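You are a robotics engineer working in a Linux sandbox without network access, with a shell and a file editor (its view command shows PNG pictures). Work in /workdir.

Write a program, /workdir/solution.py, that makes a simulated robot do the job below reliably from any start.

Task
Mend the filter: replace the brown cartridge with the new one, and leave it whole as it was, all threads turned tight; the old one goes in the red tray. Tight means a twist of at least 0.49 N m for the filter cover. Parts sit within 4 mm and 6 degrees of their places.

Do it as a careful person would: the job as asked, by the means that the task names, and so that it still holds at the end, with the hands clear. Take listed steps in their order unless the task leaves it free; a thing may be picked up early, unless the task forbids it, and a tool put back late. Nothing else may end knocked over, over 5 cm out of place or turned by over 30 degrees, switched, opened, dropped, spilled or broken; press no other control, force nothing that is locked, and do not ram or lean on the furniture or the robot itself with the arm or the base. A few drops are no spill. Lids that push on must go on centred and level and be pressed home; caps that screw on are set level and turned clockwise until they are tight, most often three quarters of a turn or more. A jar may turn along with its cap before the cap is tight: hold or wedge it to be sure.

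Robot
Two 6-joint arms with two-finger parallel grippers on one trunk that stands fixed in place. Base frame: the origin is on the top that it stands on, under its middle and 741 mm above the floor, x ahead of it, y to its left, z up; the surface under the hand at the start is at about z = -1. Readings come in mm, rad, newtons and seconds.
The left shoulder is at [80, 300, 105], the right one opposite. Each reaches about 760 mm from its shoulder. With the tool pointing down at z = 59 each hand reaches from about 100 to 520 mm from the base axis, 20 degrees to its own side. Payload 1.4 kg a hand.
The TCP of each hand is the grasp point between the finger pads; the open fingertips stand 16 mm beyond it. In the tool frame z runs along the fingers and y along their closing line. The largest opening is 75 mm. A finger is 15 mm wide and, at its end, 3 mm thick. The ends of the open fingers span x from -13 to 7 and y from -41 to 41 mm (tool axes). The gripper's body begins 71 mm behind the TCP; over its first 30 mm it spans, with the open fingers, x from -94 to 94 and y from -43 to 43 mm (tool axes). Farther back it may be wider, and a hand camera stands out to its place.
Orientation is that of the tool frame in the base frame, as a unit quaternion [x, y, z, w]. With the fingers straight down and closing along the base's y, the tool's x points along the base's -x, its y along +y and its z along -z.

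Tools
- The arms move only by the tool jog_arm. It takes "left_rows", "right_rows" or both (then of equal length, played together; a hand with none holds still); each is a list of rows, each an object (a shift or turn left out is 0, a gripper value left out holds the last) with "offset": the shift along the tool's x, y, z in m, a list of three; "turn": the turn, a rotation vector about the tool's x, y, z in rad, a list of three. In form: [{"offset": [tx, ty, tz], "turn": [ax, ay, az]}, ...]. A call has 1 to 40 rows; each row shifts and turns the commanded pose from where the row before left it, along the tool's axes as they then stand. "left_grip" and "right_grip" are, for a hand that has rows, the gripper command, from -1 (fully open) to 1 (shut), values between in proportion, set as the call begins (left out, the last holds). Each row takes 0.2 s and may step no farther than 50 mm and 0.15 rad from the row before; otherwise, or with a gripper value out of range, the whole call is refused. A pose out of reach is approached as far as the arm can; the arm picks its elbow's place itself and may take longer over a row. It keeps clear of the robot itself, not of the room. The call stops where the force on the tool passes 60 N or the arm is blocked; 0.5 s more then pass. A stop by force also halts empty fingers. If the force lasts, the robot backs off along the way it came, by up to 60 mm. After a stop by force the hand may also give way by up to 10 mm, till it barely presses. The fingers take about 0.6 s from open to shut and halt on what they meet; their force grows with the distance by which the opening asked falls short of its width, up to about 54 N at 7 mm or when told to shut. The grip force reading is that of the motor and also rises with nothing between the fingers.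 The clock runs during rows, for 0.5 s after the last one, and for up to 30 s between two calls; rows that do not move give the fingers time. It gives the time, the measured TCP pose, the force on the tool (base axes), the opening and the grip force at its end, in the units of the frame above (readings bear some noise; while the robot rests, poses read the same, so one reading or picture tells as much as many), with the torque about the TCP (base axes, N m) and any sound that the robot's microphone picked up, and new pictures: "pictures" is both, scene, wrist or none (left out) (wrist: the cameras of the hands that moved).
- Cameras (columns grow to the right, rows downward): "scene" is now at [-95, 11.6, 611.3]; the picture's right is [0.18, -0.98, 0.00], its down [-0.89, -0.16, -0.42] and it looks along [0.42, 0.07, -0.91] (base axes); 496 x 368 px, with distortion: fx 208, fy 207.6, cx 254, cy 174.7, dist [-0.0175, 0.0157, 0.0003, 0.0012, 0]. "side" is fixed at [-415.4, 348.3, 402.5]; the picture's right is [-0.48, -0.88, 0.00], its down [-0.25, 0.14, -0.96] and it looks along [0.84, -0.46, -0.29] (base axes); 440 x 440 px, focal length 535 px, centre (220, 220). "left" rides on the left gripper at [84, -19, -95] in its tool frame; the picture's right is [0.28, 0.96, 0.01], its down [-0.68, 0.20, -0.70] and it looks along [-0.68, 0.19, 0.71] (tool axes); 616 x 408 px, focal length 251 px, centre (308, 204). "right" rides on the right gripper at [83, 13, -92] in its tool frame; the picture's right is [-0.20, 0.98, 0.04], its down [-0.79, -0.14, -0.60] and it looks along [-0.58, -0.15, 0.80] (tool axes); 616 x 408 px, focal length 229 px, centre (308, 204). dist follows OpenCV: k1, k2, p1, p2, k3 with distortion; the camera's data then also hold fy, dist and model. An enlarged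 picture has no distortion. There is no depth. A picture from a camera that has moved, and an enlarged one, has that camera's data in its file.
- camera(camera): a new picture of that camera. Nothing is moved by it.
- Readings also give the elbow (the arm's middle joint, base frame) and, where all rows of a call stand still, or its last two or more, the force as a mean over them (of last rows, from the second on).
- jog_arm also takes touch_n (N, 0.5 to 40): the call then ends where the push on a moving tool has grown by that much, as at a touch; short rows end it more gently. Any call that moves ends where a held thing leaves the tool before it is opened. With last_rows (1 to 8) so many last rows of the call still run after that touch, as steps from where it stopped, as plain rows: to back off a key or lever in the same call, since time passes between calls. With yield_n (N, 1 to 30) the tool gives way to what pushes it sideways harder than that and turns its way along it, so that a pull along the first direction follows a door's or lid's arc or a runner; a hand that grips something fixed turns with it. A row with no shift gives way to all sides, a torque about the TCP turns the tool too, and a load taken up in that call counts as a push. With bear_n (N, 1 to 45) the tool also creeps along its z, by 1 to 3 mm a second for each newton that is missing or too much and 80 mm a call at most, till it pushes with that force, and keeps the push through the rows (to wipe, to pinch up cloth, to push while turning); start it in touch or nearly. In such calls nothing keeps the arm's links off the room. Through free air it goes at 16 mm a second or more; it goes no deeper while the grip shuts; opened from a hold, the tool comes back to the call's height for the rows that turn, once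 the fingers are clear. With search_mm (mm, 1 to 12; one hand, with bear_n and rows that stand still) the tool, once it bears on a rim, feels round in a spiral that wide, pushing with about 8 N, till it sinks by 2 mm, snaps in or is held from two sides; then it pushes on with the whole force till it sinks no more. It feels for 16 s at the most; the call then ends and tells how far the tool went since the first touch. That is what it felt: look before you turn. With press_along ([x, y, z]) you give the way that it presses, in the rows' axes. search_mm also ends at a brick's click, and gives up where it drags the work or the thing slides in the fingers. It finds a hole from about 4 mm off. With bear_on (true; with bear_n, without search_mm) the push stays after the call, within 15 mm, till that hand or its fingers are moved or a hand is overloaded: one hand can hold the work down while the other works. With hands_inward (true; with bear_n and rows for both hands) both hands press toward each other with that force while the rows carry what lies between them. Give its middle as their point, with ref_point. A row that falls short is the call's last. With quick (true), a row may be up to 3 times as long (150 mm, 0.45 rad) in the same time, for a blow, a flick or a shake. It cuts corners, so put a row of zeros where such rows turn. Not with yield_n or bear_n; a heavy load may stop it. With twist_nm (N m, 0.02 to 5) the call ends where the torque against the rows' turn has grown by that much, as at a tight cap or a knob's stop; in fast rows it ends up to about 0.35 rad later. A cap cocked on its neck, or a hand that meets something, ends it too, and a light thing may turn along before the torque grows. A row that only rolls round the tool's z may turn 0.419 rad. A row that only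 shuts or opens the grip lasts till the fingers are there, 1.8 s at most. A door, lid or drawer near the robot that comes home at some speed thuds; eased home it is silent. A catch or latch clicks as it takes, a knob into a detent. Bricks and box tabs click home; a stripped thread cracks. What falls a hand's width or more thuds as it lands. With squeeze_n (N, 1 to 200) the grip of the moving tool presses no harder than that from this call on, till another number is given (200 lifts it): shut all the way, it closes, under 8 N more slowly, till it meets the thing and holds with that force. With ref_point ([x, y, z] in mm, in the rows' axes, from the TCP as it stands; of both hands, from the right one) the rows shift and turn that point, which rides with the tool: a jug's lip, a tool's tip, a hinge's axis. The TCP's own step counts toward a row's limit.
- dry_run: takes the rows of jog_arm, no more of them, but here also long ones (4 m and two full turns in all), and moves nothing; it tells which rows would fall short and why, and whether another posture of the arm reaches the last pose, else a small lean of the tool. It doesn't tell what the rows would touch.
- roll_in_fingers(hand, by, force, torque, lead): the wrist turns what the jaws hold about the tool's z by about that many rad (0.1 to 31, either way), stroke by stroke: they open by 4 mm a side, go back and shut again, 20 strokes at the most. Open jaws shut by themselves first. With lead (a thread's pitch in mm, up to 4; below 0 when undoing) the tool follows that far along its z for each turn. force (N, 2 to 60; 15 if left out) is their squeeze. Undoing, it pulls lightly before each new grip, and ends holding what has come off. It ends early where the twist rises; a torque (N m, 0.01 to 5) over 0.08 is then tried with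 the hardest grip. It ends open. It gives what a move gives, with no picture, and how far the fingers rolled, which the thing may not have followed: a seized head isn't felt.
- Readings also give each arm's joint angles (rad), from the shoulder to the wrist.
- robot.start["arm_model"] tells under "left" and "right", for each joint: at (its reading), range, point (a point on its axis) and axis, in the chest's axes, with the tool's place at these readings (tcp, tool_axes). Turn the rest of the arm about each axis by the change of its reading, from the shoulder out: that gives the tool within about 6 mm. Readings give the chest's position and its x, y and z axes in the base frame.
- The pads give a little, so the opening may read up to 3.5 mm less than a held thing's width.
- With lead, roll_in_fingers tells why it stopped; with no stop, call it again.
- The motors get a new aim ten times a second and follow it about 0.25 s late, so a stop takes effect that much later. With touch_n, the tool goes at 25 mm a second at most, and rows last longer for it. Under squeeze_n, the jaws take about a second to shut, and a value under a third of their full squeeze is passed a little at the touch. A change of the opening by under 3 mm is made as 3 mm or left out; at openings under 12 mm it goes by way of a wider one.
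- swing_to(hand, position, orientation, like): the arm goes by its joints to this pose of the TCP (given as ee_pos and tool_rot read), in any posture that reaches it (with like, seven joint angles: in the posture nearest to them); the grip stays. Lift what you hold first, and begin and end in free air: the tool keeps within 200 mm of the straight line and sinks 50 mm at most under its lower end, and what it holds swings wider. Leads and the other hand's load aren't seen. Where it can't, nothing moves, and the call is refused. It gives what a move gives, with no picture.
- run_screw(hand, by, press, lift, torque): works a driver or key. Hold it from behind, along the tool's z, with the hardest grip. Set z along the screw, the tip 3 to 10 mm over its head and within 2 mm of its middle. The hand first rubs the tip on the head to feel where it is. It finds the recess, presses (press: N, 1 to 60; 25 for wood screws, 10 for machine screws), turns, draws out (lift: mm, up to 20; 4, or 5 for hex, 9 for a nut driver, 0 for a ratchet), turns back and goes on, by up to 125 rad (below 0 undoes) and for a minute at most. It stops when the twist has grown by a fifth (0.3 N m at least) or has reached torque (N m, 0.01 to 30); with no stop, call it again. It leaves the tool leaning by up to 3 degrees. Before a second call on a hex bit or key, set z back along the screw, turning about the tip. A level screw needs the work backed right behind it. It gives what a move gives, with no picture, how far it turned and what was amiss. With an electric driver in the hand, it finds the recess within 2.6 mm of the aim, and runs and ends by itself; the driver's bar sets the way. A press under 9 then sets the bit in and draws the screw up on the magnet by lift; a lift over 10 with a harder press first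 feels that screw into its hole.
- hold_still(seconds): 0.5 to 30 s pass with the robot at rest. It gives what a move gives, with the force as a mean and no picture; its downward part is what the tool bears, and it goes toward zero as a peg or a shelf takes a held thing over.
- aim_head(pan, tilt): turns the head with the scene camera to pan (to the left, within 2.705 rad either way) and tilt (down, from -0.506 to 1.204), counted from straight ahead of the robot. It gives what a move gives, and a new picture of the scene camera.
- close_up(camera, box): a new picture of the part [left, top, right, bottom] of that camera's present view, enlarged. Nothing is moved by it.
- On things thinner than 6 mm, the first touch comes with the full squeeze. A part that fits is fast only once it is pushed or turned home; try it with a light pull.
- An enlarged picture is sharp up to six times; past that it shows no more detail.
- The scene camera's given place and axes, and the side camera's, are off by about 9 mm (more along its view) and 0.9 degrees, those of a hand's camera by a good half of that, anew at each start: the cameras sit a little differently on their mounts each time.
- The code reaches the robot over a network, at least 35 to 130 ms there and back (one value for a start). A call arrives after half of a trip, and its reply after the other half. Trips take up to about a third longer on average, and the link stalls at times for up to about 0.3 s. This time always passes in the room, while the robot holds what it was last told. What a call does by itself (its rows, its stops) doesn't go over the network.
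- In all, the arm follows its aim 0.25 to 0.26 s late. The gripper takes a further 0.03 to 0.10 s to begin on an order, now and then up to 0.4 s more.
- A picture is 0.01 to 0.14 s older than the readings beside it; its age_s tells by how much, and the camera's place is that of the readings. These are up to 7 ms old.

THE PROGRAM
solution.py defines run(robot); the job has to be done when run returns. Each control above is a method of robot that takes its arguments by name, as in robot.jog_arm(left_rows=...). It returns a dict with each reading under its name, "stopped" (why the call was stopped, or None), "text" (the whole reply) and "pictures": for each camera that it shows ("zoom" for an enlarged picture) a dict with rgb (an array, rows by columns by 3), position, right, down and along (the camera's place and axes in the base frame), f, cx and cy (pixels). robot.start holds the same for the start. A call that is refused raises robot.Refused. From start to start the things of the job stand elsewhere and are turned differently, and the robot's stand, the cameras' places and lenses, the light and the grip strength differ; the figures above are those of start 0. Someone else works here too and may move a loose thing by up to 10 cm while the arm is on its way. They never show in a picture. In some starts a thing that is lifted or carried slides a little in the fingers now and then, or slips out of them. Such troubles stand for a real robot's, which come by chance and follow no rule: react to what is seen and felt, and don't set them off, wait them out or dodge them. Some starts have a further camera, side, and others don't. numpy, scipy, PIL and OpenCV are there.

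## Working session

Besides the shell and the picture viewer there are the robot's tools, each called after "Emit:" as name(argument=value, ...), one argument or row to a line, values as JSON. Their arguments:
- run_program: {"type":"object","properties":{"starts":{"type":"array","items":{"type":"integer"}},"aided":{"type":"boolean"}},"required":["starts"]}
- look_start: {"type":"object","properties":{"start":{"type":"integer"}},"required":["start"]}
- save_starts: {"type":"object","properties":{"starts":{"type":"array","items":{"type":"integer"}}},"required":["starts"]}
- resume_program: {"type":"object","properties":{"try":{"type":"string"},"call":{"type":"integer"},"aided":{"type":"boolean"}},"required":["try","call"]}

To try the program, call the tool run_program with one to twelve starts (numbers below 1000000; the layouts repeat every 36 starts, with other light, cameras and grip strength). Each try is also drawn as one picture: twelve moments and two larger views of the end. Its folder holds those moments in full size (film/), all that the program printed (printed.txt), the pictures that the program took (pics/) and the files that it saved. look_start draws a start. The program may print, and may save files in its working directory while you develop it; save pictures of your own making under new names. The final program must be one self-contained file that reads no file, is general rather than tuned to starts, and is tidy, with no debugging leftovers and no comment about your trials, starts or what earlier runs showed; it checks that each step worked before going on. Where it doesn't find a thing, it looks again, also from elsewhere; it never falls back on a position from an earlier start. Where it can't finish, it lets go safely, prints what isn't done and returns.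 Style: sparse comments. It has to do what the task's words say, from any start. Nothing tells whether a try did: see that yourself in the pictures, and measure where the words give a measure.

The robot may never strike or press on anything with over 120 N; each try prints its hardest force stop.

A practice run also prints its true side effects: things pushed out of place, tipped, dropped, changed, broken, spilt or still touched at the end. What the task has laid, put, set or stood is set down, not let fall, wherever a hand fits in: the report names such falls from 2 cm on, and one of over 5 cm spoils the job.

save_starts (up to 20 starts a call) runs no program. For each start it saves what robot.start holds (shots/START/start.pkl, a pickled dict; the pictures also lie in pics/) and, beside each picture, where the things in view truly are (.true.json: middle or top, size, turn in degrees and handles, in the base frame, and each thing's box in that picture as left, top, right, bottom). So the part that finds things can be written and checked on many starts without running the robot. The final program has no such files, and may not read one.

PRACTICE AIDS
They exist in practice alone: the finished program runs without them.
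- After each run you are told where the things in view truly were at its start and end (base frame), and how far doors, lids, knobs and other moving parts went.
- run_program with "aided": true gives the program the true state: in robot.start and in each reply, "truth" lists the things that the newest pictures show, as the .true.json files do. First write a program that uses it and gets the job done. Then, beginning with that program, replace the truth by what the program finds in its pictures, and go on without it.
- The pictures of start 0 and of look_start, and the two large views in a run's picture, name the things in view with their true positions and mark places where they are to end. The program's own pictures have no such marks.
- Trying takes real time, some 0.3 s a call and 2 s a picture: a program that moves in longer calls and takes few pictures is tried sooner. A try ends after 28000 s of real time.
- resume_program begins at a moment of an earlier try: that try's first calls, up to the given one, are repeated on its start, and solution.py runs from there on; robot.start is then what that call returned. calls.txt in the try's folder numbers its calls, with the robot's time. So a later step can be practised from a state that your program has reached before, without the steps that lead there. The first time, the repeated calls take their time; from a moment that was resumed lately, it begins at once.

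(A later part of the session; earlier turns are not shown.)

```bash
        """How awkward these postures are; infinite where the arm cannot go."""
        slack = arm.slack(q)
        cost, able = np.full(slack.shape, np.inf), slack > 0
        if able.any():
            gaps = self.gaps(arm, q[able], width, ignore)
            cramp = (np.maximum(0.2 - slack[able], 0) / 0.07) ** 3 + 3 * q[able][:, 5] ** 2
            cost[able] = np.where(gaps.min(axis=-1) > room, self.crowding(gaps) + cramp, np.inf)
        return cost

    def route(self, arm, goal):
        """Joint waypoints to a posture: the cheapest way through postures above and beside the direct one."""
        chain, start, loaded = arm.chain, arm.joints, arm.load is not None
        share, out, up = grid(np.linspace(0, 1, 5), [-130, -60, 0, 70], [0, 40, 90, 150, 210]).T
        direct = chain.forward(start + np.outer(share, goal - start))
        nodes = chain.inverse(direct.shifted(out[:, None] * about(UP, arm.heading(direct.p))[..., 0]).raised(up))
        nodes = np.clip(nodes, chain.low + 0.12, chain.high - 0.12)
        nodes = np.vstack([start, goal, nodes[arm.slack(nodes) > 0]])
        gaps = self.gaps(arm, nodes, loaded=loaded)
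        least = np.minimum(gaps[:2].min(axis=0), 10) - 3
        nodes = nodes[np.all(gaps > least, axis=1)]
        cost = norm((nodes[:, None] - nodes) * arm.LEVERS) + 30
        checked = np.eye(len(nodes), dtype=bool)
        while True:
            total, before = dijkstra(np.where(checked, cost, cost * (1 + checked.sum() / 300)), indices=1, return_predecessors=True)
            if not np.isfinite(total[0]):
                raise Trouble(f"the {arm.hand} arm finds no free way")
            way = [0]
            while way[-1] != 1:
                way.append(before[way[-1]])
            fresh = [(a, b) for a, b in itertools.pairwise(way) if not checked[a, b]]
            if not fresh:
                return nodes[way[1:]]
            for a, b in fresh:
                q = np.linspace(nodes[a], nodes[b], int(cost[a, b] / 18) + 2)
                gaps = self.gaps(arm, q, loaded=loaded)
                passable = np.all(gaps > least) and arm.slack(q).min() > min(arm.slack(start), 0) - 0.01
                cost[a, b] = cost[b, a] = cost[a, b] * (1 + self.crowding(gaps).mean()) if passable else np.inf
                checked[a, b] = checked[b, a] = True

    def travel(self, arm, goal):
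        if norm((goal - arm.joints) * arm.LEVERS) > 10:
            arm.follow(self.route(arm, goal), 28 if arm.load else 42)


EOF
cat > src/g_job.py <<'EOF'
# ---------------------------------------------------------------- the job

def backed(tool):
    return tool.shifted(25 * UP - 45 * tool.axis)


def opening(width):
    return min(width + 32, Arm.OPEN)


class Place:
    """Where a part goes: at a height on its host, or on the bare table. It comes in from entry mm above."""

    def __init__(self, host, height, entry):
        self.host, self.height, self.entry = host, height, entry

    @property
    def point(self):
        return self.host.pose(self.height * UP)


class Job:
    def __init__(self, robot):
        world = self.world = World(robot)
        self.aside = Place(None, 0, 20)
        self.homes = {world.old: Place(world.tray, TRAY_FLOOR, 45), world.new: Place(world.base, CARTRIDGE_SEAT, 36),
                      world.plug: Place(world.new, PLUG_SEAT, 20), world.cover: Place(world.base, COVER_LOOSE, 130)}
        self.surveyed = self.tight = False

    # -------- looking

    def park(self, arm):
        self.world.travel(arm, arm.rest)

    def search(self, name, found):
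        world = self.world
        if found():
            return
        for pan in (-0.5, 0.5, 0.0):
            world.turn_head(pan)
            if found():
                return
        raise Trouble(f"the {name} is nowhere to be seen")

    def locate(self, thing):
        self.search(thing.name, lambda: self.world.find(thing))

    def take_stock(self):
        world = self.world
        for arm in world.arms:
            world.register_fingers(arm, world.photo(arm.hand))
        world.turn_head(0.0)
        self.search("filter", world.find_filter)
        for thing in (world.leaflet, world.tray, world.new):
            world.find(thing, fallen=False)
        for arm in world.arms:
            self.park(arm)
            arm.resync()
        world.find(world.leaflet)
        self.locate(world.tray)
        self.locate(world.new)
        for arm in world.arms:
            self.calibrate(arm)
        world.register(world.close_up(world.base.pose(90 * UP), 120))
        self.surveyed = True

    def calibrate(self, arm):
        world, good = self.world, 0
        for swing in (0, 30, -30):
            posture = world.viewpoint(arm, world.base.pose.p, 195, swing * DEG, 20 if good else 40)
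            if posture is not None:
                world.travel(arm, posture)
                view = world.photo(arm.hand)
                world.register_fingers(arm, view)
                good += world.register_whole(view) and world.register(view)
        self.park(arm)
        if not good:
            raise Trouble(f"the {arm.hand} hand's camera does not make out the filter")

    # -------- taking hold

    def goal_points(self, arm, part, place):
        return place.point[None] if place.host else self.world.free_spots(arm, part)[:40:5]

    def best_goal(self, arm, part, grip, points, entry):
        """The cost and the pose of the part for the first of these points that the arm can set it on."""
        world = self.world
        for point in points:
            goals = spins(360, 15).shifted(point)
            tools = (goals @ grip.inverse()).raised([[0], [entry + 15]])
            cost = world.strain(arm, arm.chain.inverse(tools), Arm.OPEN, world.stack(point) + [part]).sum(axis=0)
            if np.isfinite(cost.min()):
                return cost.min(), goals[cost.argmin()]
        return np.inf, None

    def best_hold(self, part, place, lift):
        world, options = self.world, []
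        sides = Pose([side.p for side, _ in part.sides], [side.R for side, _ in part.sides])
        widths = np.array([width for _, width in part.sides])
        for arm in world.arms:
            points = self.goal_points(arm, part, place)
            for hold in part.holds:
                tools = part.pose @ sides @ hold
                cost = sum(world.strain(arm, arm.chain.inverse(pose), opening(widths.max()), world.stack(part.pose.p))
                           for pose in (tools, backed(tools), tools.raised(lift))) + widths - widths.min()
                k = cost.argmin()
                if np.isfinite(cost[k]):
                    there = self.best_goal(arm, part, hold.inverse(), points, place.entry)[0]
                    odd = ((np.pi - hold.tilt - part.best_lean) / (5 * DEG)) ** 2
                    options.append((cost[k] + there + odd, arm, sides[k] @ hold, widths[k]))
        options = [option for option in options if np.isfinite(option[0])]
        return min(options, key=lambda option: option[0])[1:] if options else None

    def sight(self, arm, part):
        """Measures a standing part with the hand's camera."""
        world = self.world
        view = world.photo(arm.hand)
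        seen = world.register(view)
        if not (part is world.cover and world.threaded):
            seen = world.match(part, view, part.pose, [6, 3, 0.02, 0.1])
            if seen:
                part.pose = seen.pose
        if not seen:
            raise Trouble(f"the {part.name} is not where it was")

    def grasp(self, arm, part, hold, width):
        world = self.world
        self.park(world.other(arm))
        if abs(arm.width - opening(width)) > 4:
            arm.fingers(opening(width))
        world.travel(arm, arm.chain.inverse(backed(part.pose @ hold)))
        self.sight(arm, part)
        arm.move((part.pose @ hold).raised(12), pace=20)
        if not (part is world.cover and world.threaded):
            self.sight(arm, part)
        arm.settle(part.pose @ hold, 1.2 if part is world.plug else 2)
        arm.fingers(0, part.squeeze)
        if abs(arm.width - width + 1) > 4:
            raise Trouble(f"the {arm.hand} hand did not get hold of the {part.name}")

    def let_go(self, arm):
        if arm.load:
            arm.load.pose, arm.load = arm.pose @ arm.grip, None
        arm.relax()
        arm.fingers(opening(arm.width))
        arm.move(backed(arm.pose), pace=20)

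    def draw_up(self, arm, height):
        """Lifts the held part straight up. False if it does not come along."""
        start = arm.pose
        for rise in np.linspace(14, height, int(np.ceil((height - 14) / 26)) + 1):
            arm.move(start.raised(rise), pace=10)
            if arm.pose.p[2] < start.p[2] + min(rise - 8, 0.75 * rise):
                return False
        return True

    def take(self, part, place):
        world = self.world
        lift = 15 + max([home.entry for other, home in self.homes.items()
                         if type(other) is type(part) and world.base in world.stack(part.pose.p)], default=20)
        choice = self.best_hold(part, place, lift)
        if choice is None:
            place, choice = self.aside, self.best_hold(part, self.aside, lift)
        if choice is None:
            raise Trouble(f"no hand can get at the {part.name}")
        arm, hold, width = choice
        self.grasp(arm, part, hold, width)
        if hold.axis[2] > 0:
            part.pose = part.pose.turned(np.pi * part.pose.R[:, 0], part.pose(part.middle))
        arm.load, arm.grip = part, arm.pose.inverse() @ part.pose
        if not self.draw_up(arm, lift):
            self.let_go(arm)
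            raise Trouble(f"the {part.name} does not come up")
        return arm, place

    # -------- setting down

    def check_grip(self, arm, view, doubt):
        part = arm.load
        pivot = arm.grip.inverse().p * UP
        for pitch in (0, 12, -12, 25, -25):
            guess = arm.pose @ arm.grip.turned([0, pitch * DEG, 0], np.zeros(3))
            fit = self.world.match(part, view, guess, doubt, pivot)
            if fit:
                part.pose, arm.grip = fit.pose, arm.pose.inverse() @ fit.pose
                return True
        return False

    def line_up(self, arm, place, goal):
        """Brings the held part upright over its place, as the cameras see both. Returns the part's goal."""
        world, part = self.world, arm.load
        for _ in range(3):
            view = world.photo(arm.hand)
            world.register(view)
            self.check_grip(arm, view, [3, 3, 0.08, 0.02])
            if place.host is world.new:
                fit = world.match(world.new, view, world.new.pose, [3, 2, 0.03, 0])
                if not fit:
                    raise Trouble("the new cartridge is not where it was")
                world.new.pose = fit.pose
            if part is world.cover and place.host:
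                view = world.close_up(world.base.pose(160 * UP), 175)
                world.register(view)
                self.check_grip(arm, view, [3, 1.5, 0.04, 0.02])
            if place.host:
                goal = Pose(place.point, goal.R)
            miss = part.pose.step_to(goal.raised(place.entry))
            arm.settle(goal.raised(place.entry) @ arm.grip.inverse())
            if norm(miss[:2]) < 4 and norm(miss[3:5]) < 3 * DEG or place.host in (None, world.tray):
                break
        return goal

    @staticmethod
    def lower(arm, tool, entry):
        """Goes down till the part rests. False if it is held up on the way."""
        for height in np.linspace(entry, 12, int(np.ceil((entry - 12) / 22)) + 1)[1:]:
            arm.move(tool.raised(height), pace=10)
            if arm.pose.p[2] > tool.p[2] + height + 8:
                return False
            arm.settle(tool.raised(height), 2)
        for depth in (4, 8, 12):
            arm.move(tool.raised(-depth), pace=5, free=False)
            if arm.pose.p[2] > tool.p[2] - depth + 4:
                break
        return arm.pose.p[2] < tool.p[2] + 5

    def put(self, arm, place):
        world, part = self.world, arm.load
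        goal = self.best_goal(arm, part, arm.grip, self.goal_points(arm, part, place), place.entry)[1]
        if goal is None:
            raise Trouble(f"the {arm.hand} hand cannot bring the {part.name} to its place")
        world.travel(arm, arm.chain.inverse(goal.raised(place.entry + 12) @ arm.grip.inverse()))
        for _ in range(3):
            goal = self.line_up(arm, place, goal)
            tool = goal @ arm.grip.inverse()
            if self.lower(arm, tool, place.entry):
                self.let_go(arm)
                part.pose = goal
                self.sight(arm, part)
                return
            arm.move(tool.raised(place.entry + 10), pace=10)
        raise Trouble(f"the {part.name} does not go down into its place")

    def carry(self, part, place):
        world = self.world
        arm = world.holder(part)
        if arm is None:
            for one in world.arms:
                self.park(one)
            self.check_table()
            arm, place = self.take(part, place)
        self.put(arm, place)

    def check_table(self):
        world = self.world
        for thing in (world.tray, world.new, world.old, world.cover, world.plug):
            if world.base not in world.stack(thing.pose.p):
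                self.locate(thing)
        world.photo("scene")

    # -------- the thread

    def best_stroke(self, sense):
        """The arms take turns, each handing over halfway between their headings."""
        world, cover, options = self.world, self.world.cover, []
        axis = cover.pose.p
        for arm, hold, (side, width) in itertools.product(world.arms, cover.holds, cover.sides):
            heading = arm.heading(axis)
            handover = heading + sense * (sense * (world.other(arm).heading(axis) - heading) % np.pi) / 2
            tool = cover.pose @ side @ hold
            wanted = sense * wrap(handover - bearing(tool.axis))
            if not -10 * DEG < wanted < 150 * DEG:
                continue
            angles = np.linspace(0, max(wanted, 25 * DEG), 9)
            sweep = tool.turned(np.outer(sense * angles, UP), axis)
            cost = sum(world.strain(arm, arm.chain.inverse(poses), opening(width), world.stack(axis), 8) for poses in (sweep, backed(sweep)))
            n = np.isfinite(np.cumsum(cost)).sum()
            if n > 2:
                odd = ((np.pi - hold.tilt - cover.best_lean) / (3 * DEG)) ** 2
                lifts = sense > 0 and arm.slack(arm.chain.inverse(sweep[:n].raised(150))).max() > 0.05
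                options.append((cost[:n].max() / 2 + odd + 2 * width - angles[n - 1] / DEG - 20 * lifts, arm, side @ hold, width, sense * angles[n - 1]))
        if not options:
            raise Trouble("no hand can turn the cover's handle")
        return min(options, key=lambda option: option[0])[1:]

    def grip_handle(self, sense):
        for arm in self.world.arms:
            self.park(arm)
        arm, hold, width, angle = self.best_stroke(sense)
        self.grasp(arm, self.world.cover, hold, width)
        return arm, angle

    def sweep(self, arm, angle):
        angles = np.linspace(0, angle, 13)
        return arm.pose.turned(np.outer(angles, UP), self.world.base.pose.p).raised(PITCH * angles / (2 * np.pi))

    def turn(self, arm, angle, press=0, pace=30, **options):
        """Turns the gripped cover. Returns how far it went."""
        cover, before = self.world.cover, arm.pose
        arm.follow(arm.chain.inverse(self.sweep(arm, angle)[1:].raised(-press)), pace, free=False, **options)
        turned = before.step_to(arm.pose)[5]
        cover.pose = cover.pose.turned(turned * UP, cover.pose.p).raised(PITCH * turned / (2 * np.pi))
        return turned

    def unscrew(self):
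        world, cover = self.world, self.world.cover
        lift = self.homes[cover].entry + 12
        self.tight = False
        for _ in range(24):
            arm, angle = self.grip_handle(1)
            slack = arm.slack(arm.chain.inverse(self.sweep(arm, angle).raised(lift)))
            if slack.max() > 0:
                first = angle * max(np.argmax(np.minimum(slack, 0.2) - 0.01 * np.abs(np.arange(13) - 6)), 1) / 12
                angle -= self.turn(arm, first)
                seat = arm.pose
                arm.load, arm.grip = cover, seat.inverse() @ cover.pose
                if self.draw_up(arm, lift):
                    world.threaded = False
                    return
                arm.load, arm.trim = None, np.zeros(6)
                arm.move(seat, free=False)
            if angle > 8 * DEG:
                self.turn(arm, angle)
            self.let_go(arm)
        raise Trouble("the cover does not come off")

    def snug(self, arm):
        """Leads the cover by a few degrees at a time, so that the soft wrist bounds the twist."""
        lead = 8 * DEG
        while lead < 20 * DEG and arm.slack(arm.chain.inverse(backed(self.sweep(arm, -lead)))).min() > 0:
            turned = self.turn(arm, -lead, press=2, pace=8)
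            twist = arm.reading("torque")[2]
            if twist > 1.1 and turned > -2 * DEG:
                return True
            if twist < 0.3 and turned < -lead / 2:
                break
            if turned > -2 * DEG:
                lead += 1.5 * DEG
        return False

    def screw_down(self):
        world = self.world
        world.threaded = True
        for _ in range(24):
            arm, angle = self.grip_handle(-1)
            turned = self.turn(arm, angle, press=4, pace=24, twist_nm=0.5)
            self.tight = (turned - angle > 8 * DEG or arm.reading("torque")[2] > 0.5) and self.snug(arm)
            self.let_go(arm)
            if self.tight:
                return
        raise Trouble("the cover does not get tight")

    # -------- the order of work

    def in_filter(self, part):
        return norm((part.pose.p - self.world.base.pose.p)[:2]) < 45

    def at_home(self, part):
        miss = part.pose.p - self.homes[part].point
        return not self.world.holder(part) and norm(miss[:2]) < (50 if part is self.world.old else 7) and abs(miss[2]) < 7

    def step(self):
        """Does the next thing that is due. False when nothing is left."""
        world = self.world
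        cover, plug, old, new = world.cover, world.plug, world.old, world.new
        if not self.surveyed:
            self.take_stock()
            return True
        filled = self.at_home(new) and self.at_home(plug)
        if not filled and world.threaded:
            self.unscrew()
        elif not filled and (self.in_filter(cover) or world.holder(cover)):
            self.carry(cover, self.aside)
        elif not self.at_home(new) and (self.in_filter(plug) or world.holder(plug)):
            self.carry(plug, self.aside)
        elif due := [part for part in self.homes if not self.at_home(part)]:
            self.carry(due[0], self.homes[due[0]])
        elif not self.tight:
            self.screw_down()
        else:
            return False
        return True

    def recover(self):
        for arm in self.world.arms:
            if arm.load and arm.width > 0.5 * arm.load.sides[0][1]:
                continue
            arm.load = None
            if norm((arm.joints - arm.rest) * arm.LEVERS) > 40:
                self.let_go(arm)
                self.park(arm)

    def work(self):
        for _ in range(4):
            try:
                while self.step():
                    pass
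                break
            except Trouble as trouble:
                print(trouble)
                self.recover()
        for arm in self.world.arms:
            self.park(arm)


def run(robot):
    Job(robot).work()
EOF
cat > tools/hooks.py <<'EOF'


# ---- development hooks
import pickle, time, traceback
np.set_printoptions(precision=1, suppress=True, linewidth=220)
NAMES = {'cover': 'filter cover', 'guide plug': 'yellow guide plug', 'old cartridge': 'brown cartridge', 'new cartridge': 'cartridge', 'red tray': 'red tray', 'leaflet': 'leaflet'}
class Dev: T = {}; n = 0; depth = 0; t = 0; job = None; log = None; last = {}
def log(*a): print(f'{Dev.n:4d} {Dev.t:6.1f} ' + '  ' * Dev.depth, *a, file=Dev.log, flush=True)
def true(name):
    t = Dev.T.get(NAMES.get(name))
    return f"TRUE {np.array(t['centre'])} yaw {t['yaw']:.0f} tilt {t['tilt']}" if t else ''
class Proxy:
    def __init__(s, robot):
        s.robot = robot; s.start = robot.start; s.Refused = robot.Refused; s.rec = []; s.note(robot.start)
    def note(s, r):
        Dev.t = r.get('time_s', Dev.t)
        for t in r.get('truth', []):
            o = Dev.T.get(t['name'])
            if o and 'centre' in t and Dev.job and norm(np.subtract(t['centre'], o['centre'])) > 4 and t['name'] not in [NAMES[a.load.name] for a in Dev.job.world.arms if a.load]:
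                log('!! MOVED', t['name'], o['centre'], '->', t['centre'], t['tilt'])
            Dev.T[t['name']] = t
    def __getattr__(s, name):
        def f(**kw):
            try: r = getattr(s.robot, name)(**kw)
            except s.Refused as e:
                s.rec.append((name, kw, str(e))); log('REFUSED', name, e); raise
            Dev.n += 1; s.note(r)
            s.rec.append((name, {k: len(v) if k.endswith('_rows') else v for k, v in kw.items()}, {**r, 'pictures': {c: {k: v for k, v in p.items() if k != 'rgb'} for c, p in r.get('pictures', {}).items()}}))
            extra = [l for l in r['text'].split('\n') if l and not l.startswith(('left_', 'right_', 'chest', 'head pan', 'time_s', 'left joints', 'right joints')) and 'times; it has' not in l]
            if extra and name not in ('camera', 'close_up'): log('TEXT', extra)
            return r
        return f
def hook(cls, name, before=None, after=None):
    f = getattr(cls, name, None)
    if f is None: return
    static = isinstance(cls.__dict__[name], staticmethod)
    def g(*a, **k):
        if before: log(name, before(*a, **k)); Dev.depth += 1
        t = time.time()
        try: r = f(*a, **k)
        finally: Dev.depth -= bool(before)
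        if after:
            x = after(r, *a, **k)
            if x is not None: log(name + '>', x, f'({time.time() - t:.0f}s)' if time.time() - t > 3 and not before and name != 'follow' else '')
        return r
    setattr(cls, name, staticmethod(g) if static else g)
def nm(*a, **k): return ' '.join(getattr(x, 'name', None) or getattr(x, 'hand', '') for x in a).strip()
def a_follow(r, arm, way, *a, **k):
    goal = arm.chain.forward(np.atleast_2d(way)[-1]); d = goal.step_to(arm.pose)
    s = f"{arm.hand[0]} {arm.pose.p} az {bearing(arm.pose.axis) / DEG:.0f} ln {180 - arm.pose.tilt / DEG:.0f} err {d[:3]} {d[3:] / DEG} F {arm.reading('ft_force')} Tz {arm.reading('torque')[2]} w {arm.width}"
    if arm.load: s += f" trim {arm.trim / DEG} bel {(arm.pose @ arm.grip)(arm.load.middle)} {true(arm.load.name)}"
    return s
def a_match(r, w, thing, view, guess, doubt, *a, **k):
    f = Dev.fit
    if f.length == 0: return None
    d = guess.step_to(f.pose, thing.middle)
    return f"{thing.name} {view.name} {'ok' if r else 'NO'} q {f.quality:.2f} len {f.length:.0f} d {d[:3]} {d[3:] / DEG} at {f.pose(thing.middle)} yaw {f.pose.yaw / DEG:.0f} tilt {f.pose.tilt / DEG:.1f} {true(thing.name)}"
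def a_fit(r, f, *a, **k): Dev.fit = f
def a_update(r, sv, view, *a, **k):
    return f"{view.name} q {Dev.fit.quality:.2f} base {sv.state[:3]} dq {sv.offsets(view.name) / DEG if view.name != 'scene' else ''} mount {sv.state[sv.MOUNT[view.name]] / [1, 1, 1, DEG, DEG, DEG]}" if not Dev.job.surveyed else None
hook(Fit, '__init__', after=a_fit); hook(Arm, 'follow', after=a_follow); hook(World, 'match', after=a_match); hook(Survey, 'update', after=a_update)
hook(World, 'register_whole', after=lambda r, w, v: f'{v.name} {r} q {Dev.fit.quality:.2f} len {Dev.fit.length}')
hook(World, 'route', after=lambda r, w, arm, goal: f"{len(r)} legs, least gap {min(w.gaps(arm, np.linspace(a, b, 20), loaded=arm.load is not None).min() for a, b in itertools.pairwise([arm.joints, *r])):.0f}")
hook(Arm, 'fingers', after=lambda r, arm, w, *a, **k: f"{arm.hand[0]} {w:.0f} -> {arm.width} force {arm.reading('grip_force')} at {arm.pose.p}")
hook(Job, 'turn', after=lambda r, j, arm, angle, *a, **k: f"{angle / DEG:.0f} -> {r / DEG:.1f} {true('cover')} {Dev.T.get('filter cover', {}).get('foot_top_z', '')}")
for _n in 'take_stock calibrate grasp let_go take put line_up carry unscrew screw_down recover check_table locate inspect'.split(): hook(Job, _n, before=nm)
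for _n in 'draw_up lower snug'.split(): hook(Job, _n, before=nm, after=lambda r, *a, **k: r)
hook(Trouble, '__init__', after=lambda r, e, *a: 'TROUBLE ' + str(a)) if '__init__' in Trouble.__dict__ else setattr(Trouble, '__init__', lambda s, *a: log('TROUBLE', *a))
hook(Job, '__init__', after=lambda r, j, *a: setattr(Dev, 'job', j))
_run = run
def run(robot):
    Dev.log = Dev.log or open('log.txt', 'w'); p = Proxy(robot)
    try: _run(p)
    except Exception:
        log(traceback.format_exc()); raise
    finally:
        log('END')
        if not getattr(robot, 'replay', False): pickle.dump((robot.start, p.rec), open('rec.pkl', 'wb'))
EOF
cat > tools/build.py <<'EOF'
import glob,sys
s=''.join(open(f).read() for f in sorted(glob.glob('src/*.py')))
if 'final' not in sys.argv: s+=open('tools/hooks.py').read()
for f in sys.argv[1:]:
    if f.endswith('.py'): s+=open(f).read()
open('solution.py','w').write(s);compile(s,'solution.py','exec');print(len(s.splitlines()),'lines')
EOF
python3 tools/build.py && python3 -c "import solution"
cat > tmp/p1.py <<'EOF'
exec(open('tools/dev.py').read())
class R: Refused=KeyError
for st in SHOTS:
    s,T=shot(st);r=R();r.start=s;J=Job(r);w=J.world
    for th,n in ((w.cover,'filter cover'),(w.plug,'yellow guide plug'),(w.old,'brown cartridge'),(w.new,'cartridge'),(w.tray,'red tray')): th.pose=tpose(T[n])
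    w.leaflet.pose=tpose(T['leaflet'])@Pose(R=about(UP,np.pi/2));w.survey.state[:4]=[*w.cover.pose.p[:2],w.tray.pose.p[2],w.cover.pose.yaw];w.base.pose=w.survey.base(w.survey.state)
    def setq(a,q):
        P=a.chain.forward(q);w.link.readings[a.hand+'_ee_pos']=P.p;w.link.readings[a.hand+'_tool_rot']=Rotation.from_matrix(P.R).as_quat()
    out=[]
    for a in w.arms:
        t=time.time();g0=w.gaps(a,a.joints[None]).min();rt=w.route(a,a.rest);out.append(f"{g0:.0f}->{min(w.gaps(a, np.linspace(p, q, 20)).min() for p, q in itertools.pairwise([a.joints, *rt])):.0f} n{len(rt)} {time.time()-t:.1f}s");setq(a,a.rest)
    w.overview=w.view('scene',s['pictures']['scene'])
    for a in w.arms:
        out.append(''.join('-' if w.viewpoint(a,w.base.pose.p,195,0,room) is None else 'v' for room in (40,20)))
    t=time.time()
    for k in range(4):
        a,hold,width,ang=J.best_stroke(1);out.append(f"{a.hand[0]}{ang/DEG:.0f}/{180-hold.tilt/DEG:.0f}{'L' if width>20 else ''}");w.cover.pose=w.cover.pose.turned(ang*UP,w.cover.pose.p)
    out.append(f'{time.time()-t:.1f}s');t=time.time()
    for part,place,lift in ((w.cover,J.aside,145),(w.plug,J.aside,35),(w.old,J.homes[w.old],60),(w.new,J.homes[w.new],35),(w.plug,J.homes[w.plug],35),(w.cover,J.homes[w.cover],35)):
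        c=J.best_hold(part,place,lift)
        if c is None: out.append(part.name+' NONE');part.pose=Pose(place.point);continue
        a,hold,width=c
        cost,goal=J.best_goal(a,part,hold.inverse(),J.goal_points(a,part,place),place.entry);part.pose=goal
        out.append(f"{part.name[:3]} {a.hand[0]}{180-hold.tilt/DEG:.0f}{'L' if width==59.5 else ''} c{cost:.0f}"+(f" {goal.p[:2].astype(int)}" if not place.host else ''))
    print(st,' | '.join(out),f'{time.time()-t:.1f}s')
EOF
python3 tmp/p1.py
```

```text
1580 lines
0 31->31 n1 0.5s | 21->21 n1 0.1s | -v | vv | l55/50 | r90/50 | l90/50 | r90/50 | 0.5s | cov r55 c0 [ 330 -400] | gui r35 c13 [ 350 -220] | old r55 c1 | new r45 c0 | gui r35 c0 | cov r50 c0 0.6s
1 38->38 n1 0.0s | 68->68 n1 0.0s | vv | vv | l99/55 | r90/55 | l90/50 | r90/55 | 0.5s | cov l60 c0 [430 300] | gui r35 c13 [ 310 -120] | old l45 c6 | new r45 c0 | gui r35 c0 | cov l45 c1 0.6s
2 72->72 n1 0.0s | 23->23 n2 0.1s | vv | vv | l87/50 | r90/50 | l90/50 | r90/50 | 0.5s | cov r60 c0 [ 330 -380] | gui r35 c13 [190 -60] | old l45 c0 | new r45 c0 | gui l35 c0 | cov r50 c0 0.6s
3 72->72 n1 0.0s | 28->28 n1 0.0s | vv | vv | l94/50 | r90/50 | l90/50 | r90/50 | 0.6s | cov l55 c0 [330 400] | gui l35 c18 [150  40] | old r45 c0 | new r35 c0 | gui r35 c0 | cov l50 c0 0.7s
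4 48->48 n1 0.0s | 19->19 n2 0.2s | vv | vv | l93/50 | r90/50 | l90/50 | r90/50 | 0.5s | cov l60 c0 [370 300] | gui r35 c13 [150 -40] | old r45 c0 | new r45 c0 | gui r35 c0 | cov l55 c0 0.7s
5 51->51 n1 0.0s | 36->36 n1 0.0s | vv | vv | l89/50 | r90/55 | l90/50 | r90/55 | 0.5s | cov l55 c0 [450 300] | gui r35 c13 [ 330 -320] | old l45 c4 | new l45 c0 | gui r35 c0 | cov l50 c0 0.6s
6 72->72 n1 0.0s | 7->7 n3 0.4s | vv | vv | l89/55 | r90/50 | l90/55 | r90/50 | 0.5s | cov r60 c1 [ 290 -400] | gui r35 c13 [150 -40] | old r45 c0 | new r45 c0 | gui l35 c0 | cov r50 c0 0.7s
7 54->54 n1 0.0s | 69->69 n1 0.0s | vv | vv | l90/50 | r90/50 | l90/50 | r90/50 | 0.5s | cov r55 c0 [ 350 -280] | gui l35 c14 [350 340] | old r45 c0 | new l45 c0 | gui l35 c0 | cov r50 c0 0.6s
8 74->74 n1 0.0s | 53->53 n1 0.0s | vv | vv | l91/50 | r90/50 | l90/50 | r90/50 | 0.6s | cov l55 c0 [330 400] | gui r35 c13 [ 330 -180] | old l45 c0 | new l45 c0 | gui r35 c0 | cov l50 c0 0.6s
9 56->56 n1 0.0s | 4->4 n4 0.4s | vv | vv | l77/55 | r90/50 | l90/55 | r90/50 | 0.5s | cov r55 c0 [ 330 -360] | gui r35 c13 [150 -40] | old l45 c0 | new r45 c0 | gui l35 c0 | cov r50 c0 0.6s
10 72->72 n1 0.0s | 11->11 n2 0.3s | vv | vv | l95/50 | r90/50 | l90/50 | r90/50 | 0.5s | cov l60 c0 [150  60] | gui r35 c13 [ 330 -400] | old l45 c0 | new l45 c0 | gui r35 c0 | cov l55 c0 0.7s
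11 66->66 n1 0.0s | 19->19 n3 0.3s | vv | vv | l65/65 | r90/50 | l90/65 | r90/50 | 0.4s | cov r65 c2 [ 370 -360] | gui r35 c15 [ 190 -100] | old r45 c0 | new r35 c0 | gui r35 c0 | cov r50 c0 0.5s
12 59->59 n1 0.0s | 1->1 n3 0.4s | vv | vv | l97/50 | r90/50 | l90/50 | r90/50 | 0.5s | cov r55 c1 [ 290 -360] | gui r35 c13 [150 -60] | old r45 c1 | new r35 c0 | gui l35 c0 | cov r50 c0 0.6s
13 55->55 n1 0.0s | 67->67 n1 0.0s | vv | vv | l91/50 | r90/50 | l90/50 | r90/50 | 0.5s | cov r55 c0 [ 350 -280] | gui l35 c14 [150  40] | old l45 c5 | new r45 c0 | gui r35 c0 | cov r50 c0 0.7s
15 74->74 n1 0.0s | 21->21 n1 0.8s | vv | -v | l93/50 | r90/50 | l90/50 | r90/50 | 0.6s | cov l60 c0 [350 280] | gui l25 c15 [150 -60] | old l45 c1 | new l55 c0 | gui r35 c0 | cov l55 c0 0.7s
16 66->66 n1 0.0s | 28->28 n1 0.0s | vv | vv | l97/50 | r90/50 | l90/50 | r90/50 | 0.6s | cov l60 c0 [350 320] | gui r35 c14 [ 350 -320] | old l45 c0 | new l45 c0 | gui r35 c0 | cov l55 c0 0.6s
17 69->69 n1 0.0s | 72->72 n1 0.0s | vv | vv | l98/55 | r90/55 | l90/50 | r90/55 | 0.6s | cov l60 c9 [130 120] | gui r35 c13 [190 -20] | old l45 c0 | new l45 c0 | gui r35 c0 | cover NONE 0.6s
18 31->31 n1 0.4s | 66->66 n1 0.0s | vv | vv | l101/55 | r90/55 | l90/50 | r90/55 | 0.5s | cov r65 c0 [ 370 -260] | gui l35 c14 [190  60] | old l45 c3 | new r45 c0 | gui r35 c0 | cov r55 c1 0.7s
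19 70->70 n1 0.0s | 9->9 n2 0.3s | vv | vv | r29/50 | l90/55 | l90/55L | l90/55 | 0.5s | cov l50L c1 [290 400] | gui l35 c14 [150  80] | old l45 c0 | new l45 c0 | gui r35 c0 | cov l50L c0 0.6s
```

```bash
cd /workdir && ls -la && wc -l src/*.py tools/*.py
```

```text
total 124
drwxr-xr-x 10 agent agent  4096 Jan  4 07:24 .
drwxr-xr-x 22 root  root   4096 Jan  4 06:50 ..
drwxr-xr-x  2 agent agent  4096 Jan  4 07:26 old
drwxr-xr-x  2 agent agent  4096 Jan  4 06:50 pics
drwxr-xr-x 19 agent agent  4096 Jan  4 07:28 runs
drwxr-xr-x 21 agent agent  4096 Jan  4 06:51 shots
-rw-r--r--  1 agent agent 74997 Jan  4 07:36 solution.py
drwxr-xr-x  2 agent agent  4096 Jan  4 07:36 src
drwxr-xr-x  3 agent agent  4096 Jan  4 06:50 start0
drwxr-xr-x  2 agent agent  4096 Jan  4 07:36 tmp
drwxr-xr-x  2 agent agent  4096 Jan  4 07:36 tools
  156 src/a_geometry.py
  314 src/b_vision.py
  129 src/c_parts.py
   61 src/d_survey.py
  178 src/e_arm.py
  257 src/f_world.py
  407 src/g_job.py
    6 tools/build.py
   27 tools/dev.py
   23 tools/geom.py
   78 tools/hooks.py
   14 tools/mont.py
   10 tools/truth.py
   22 tools/xbuild.py
 1682 total
```

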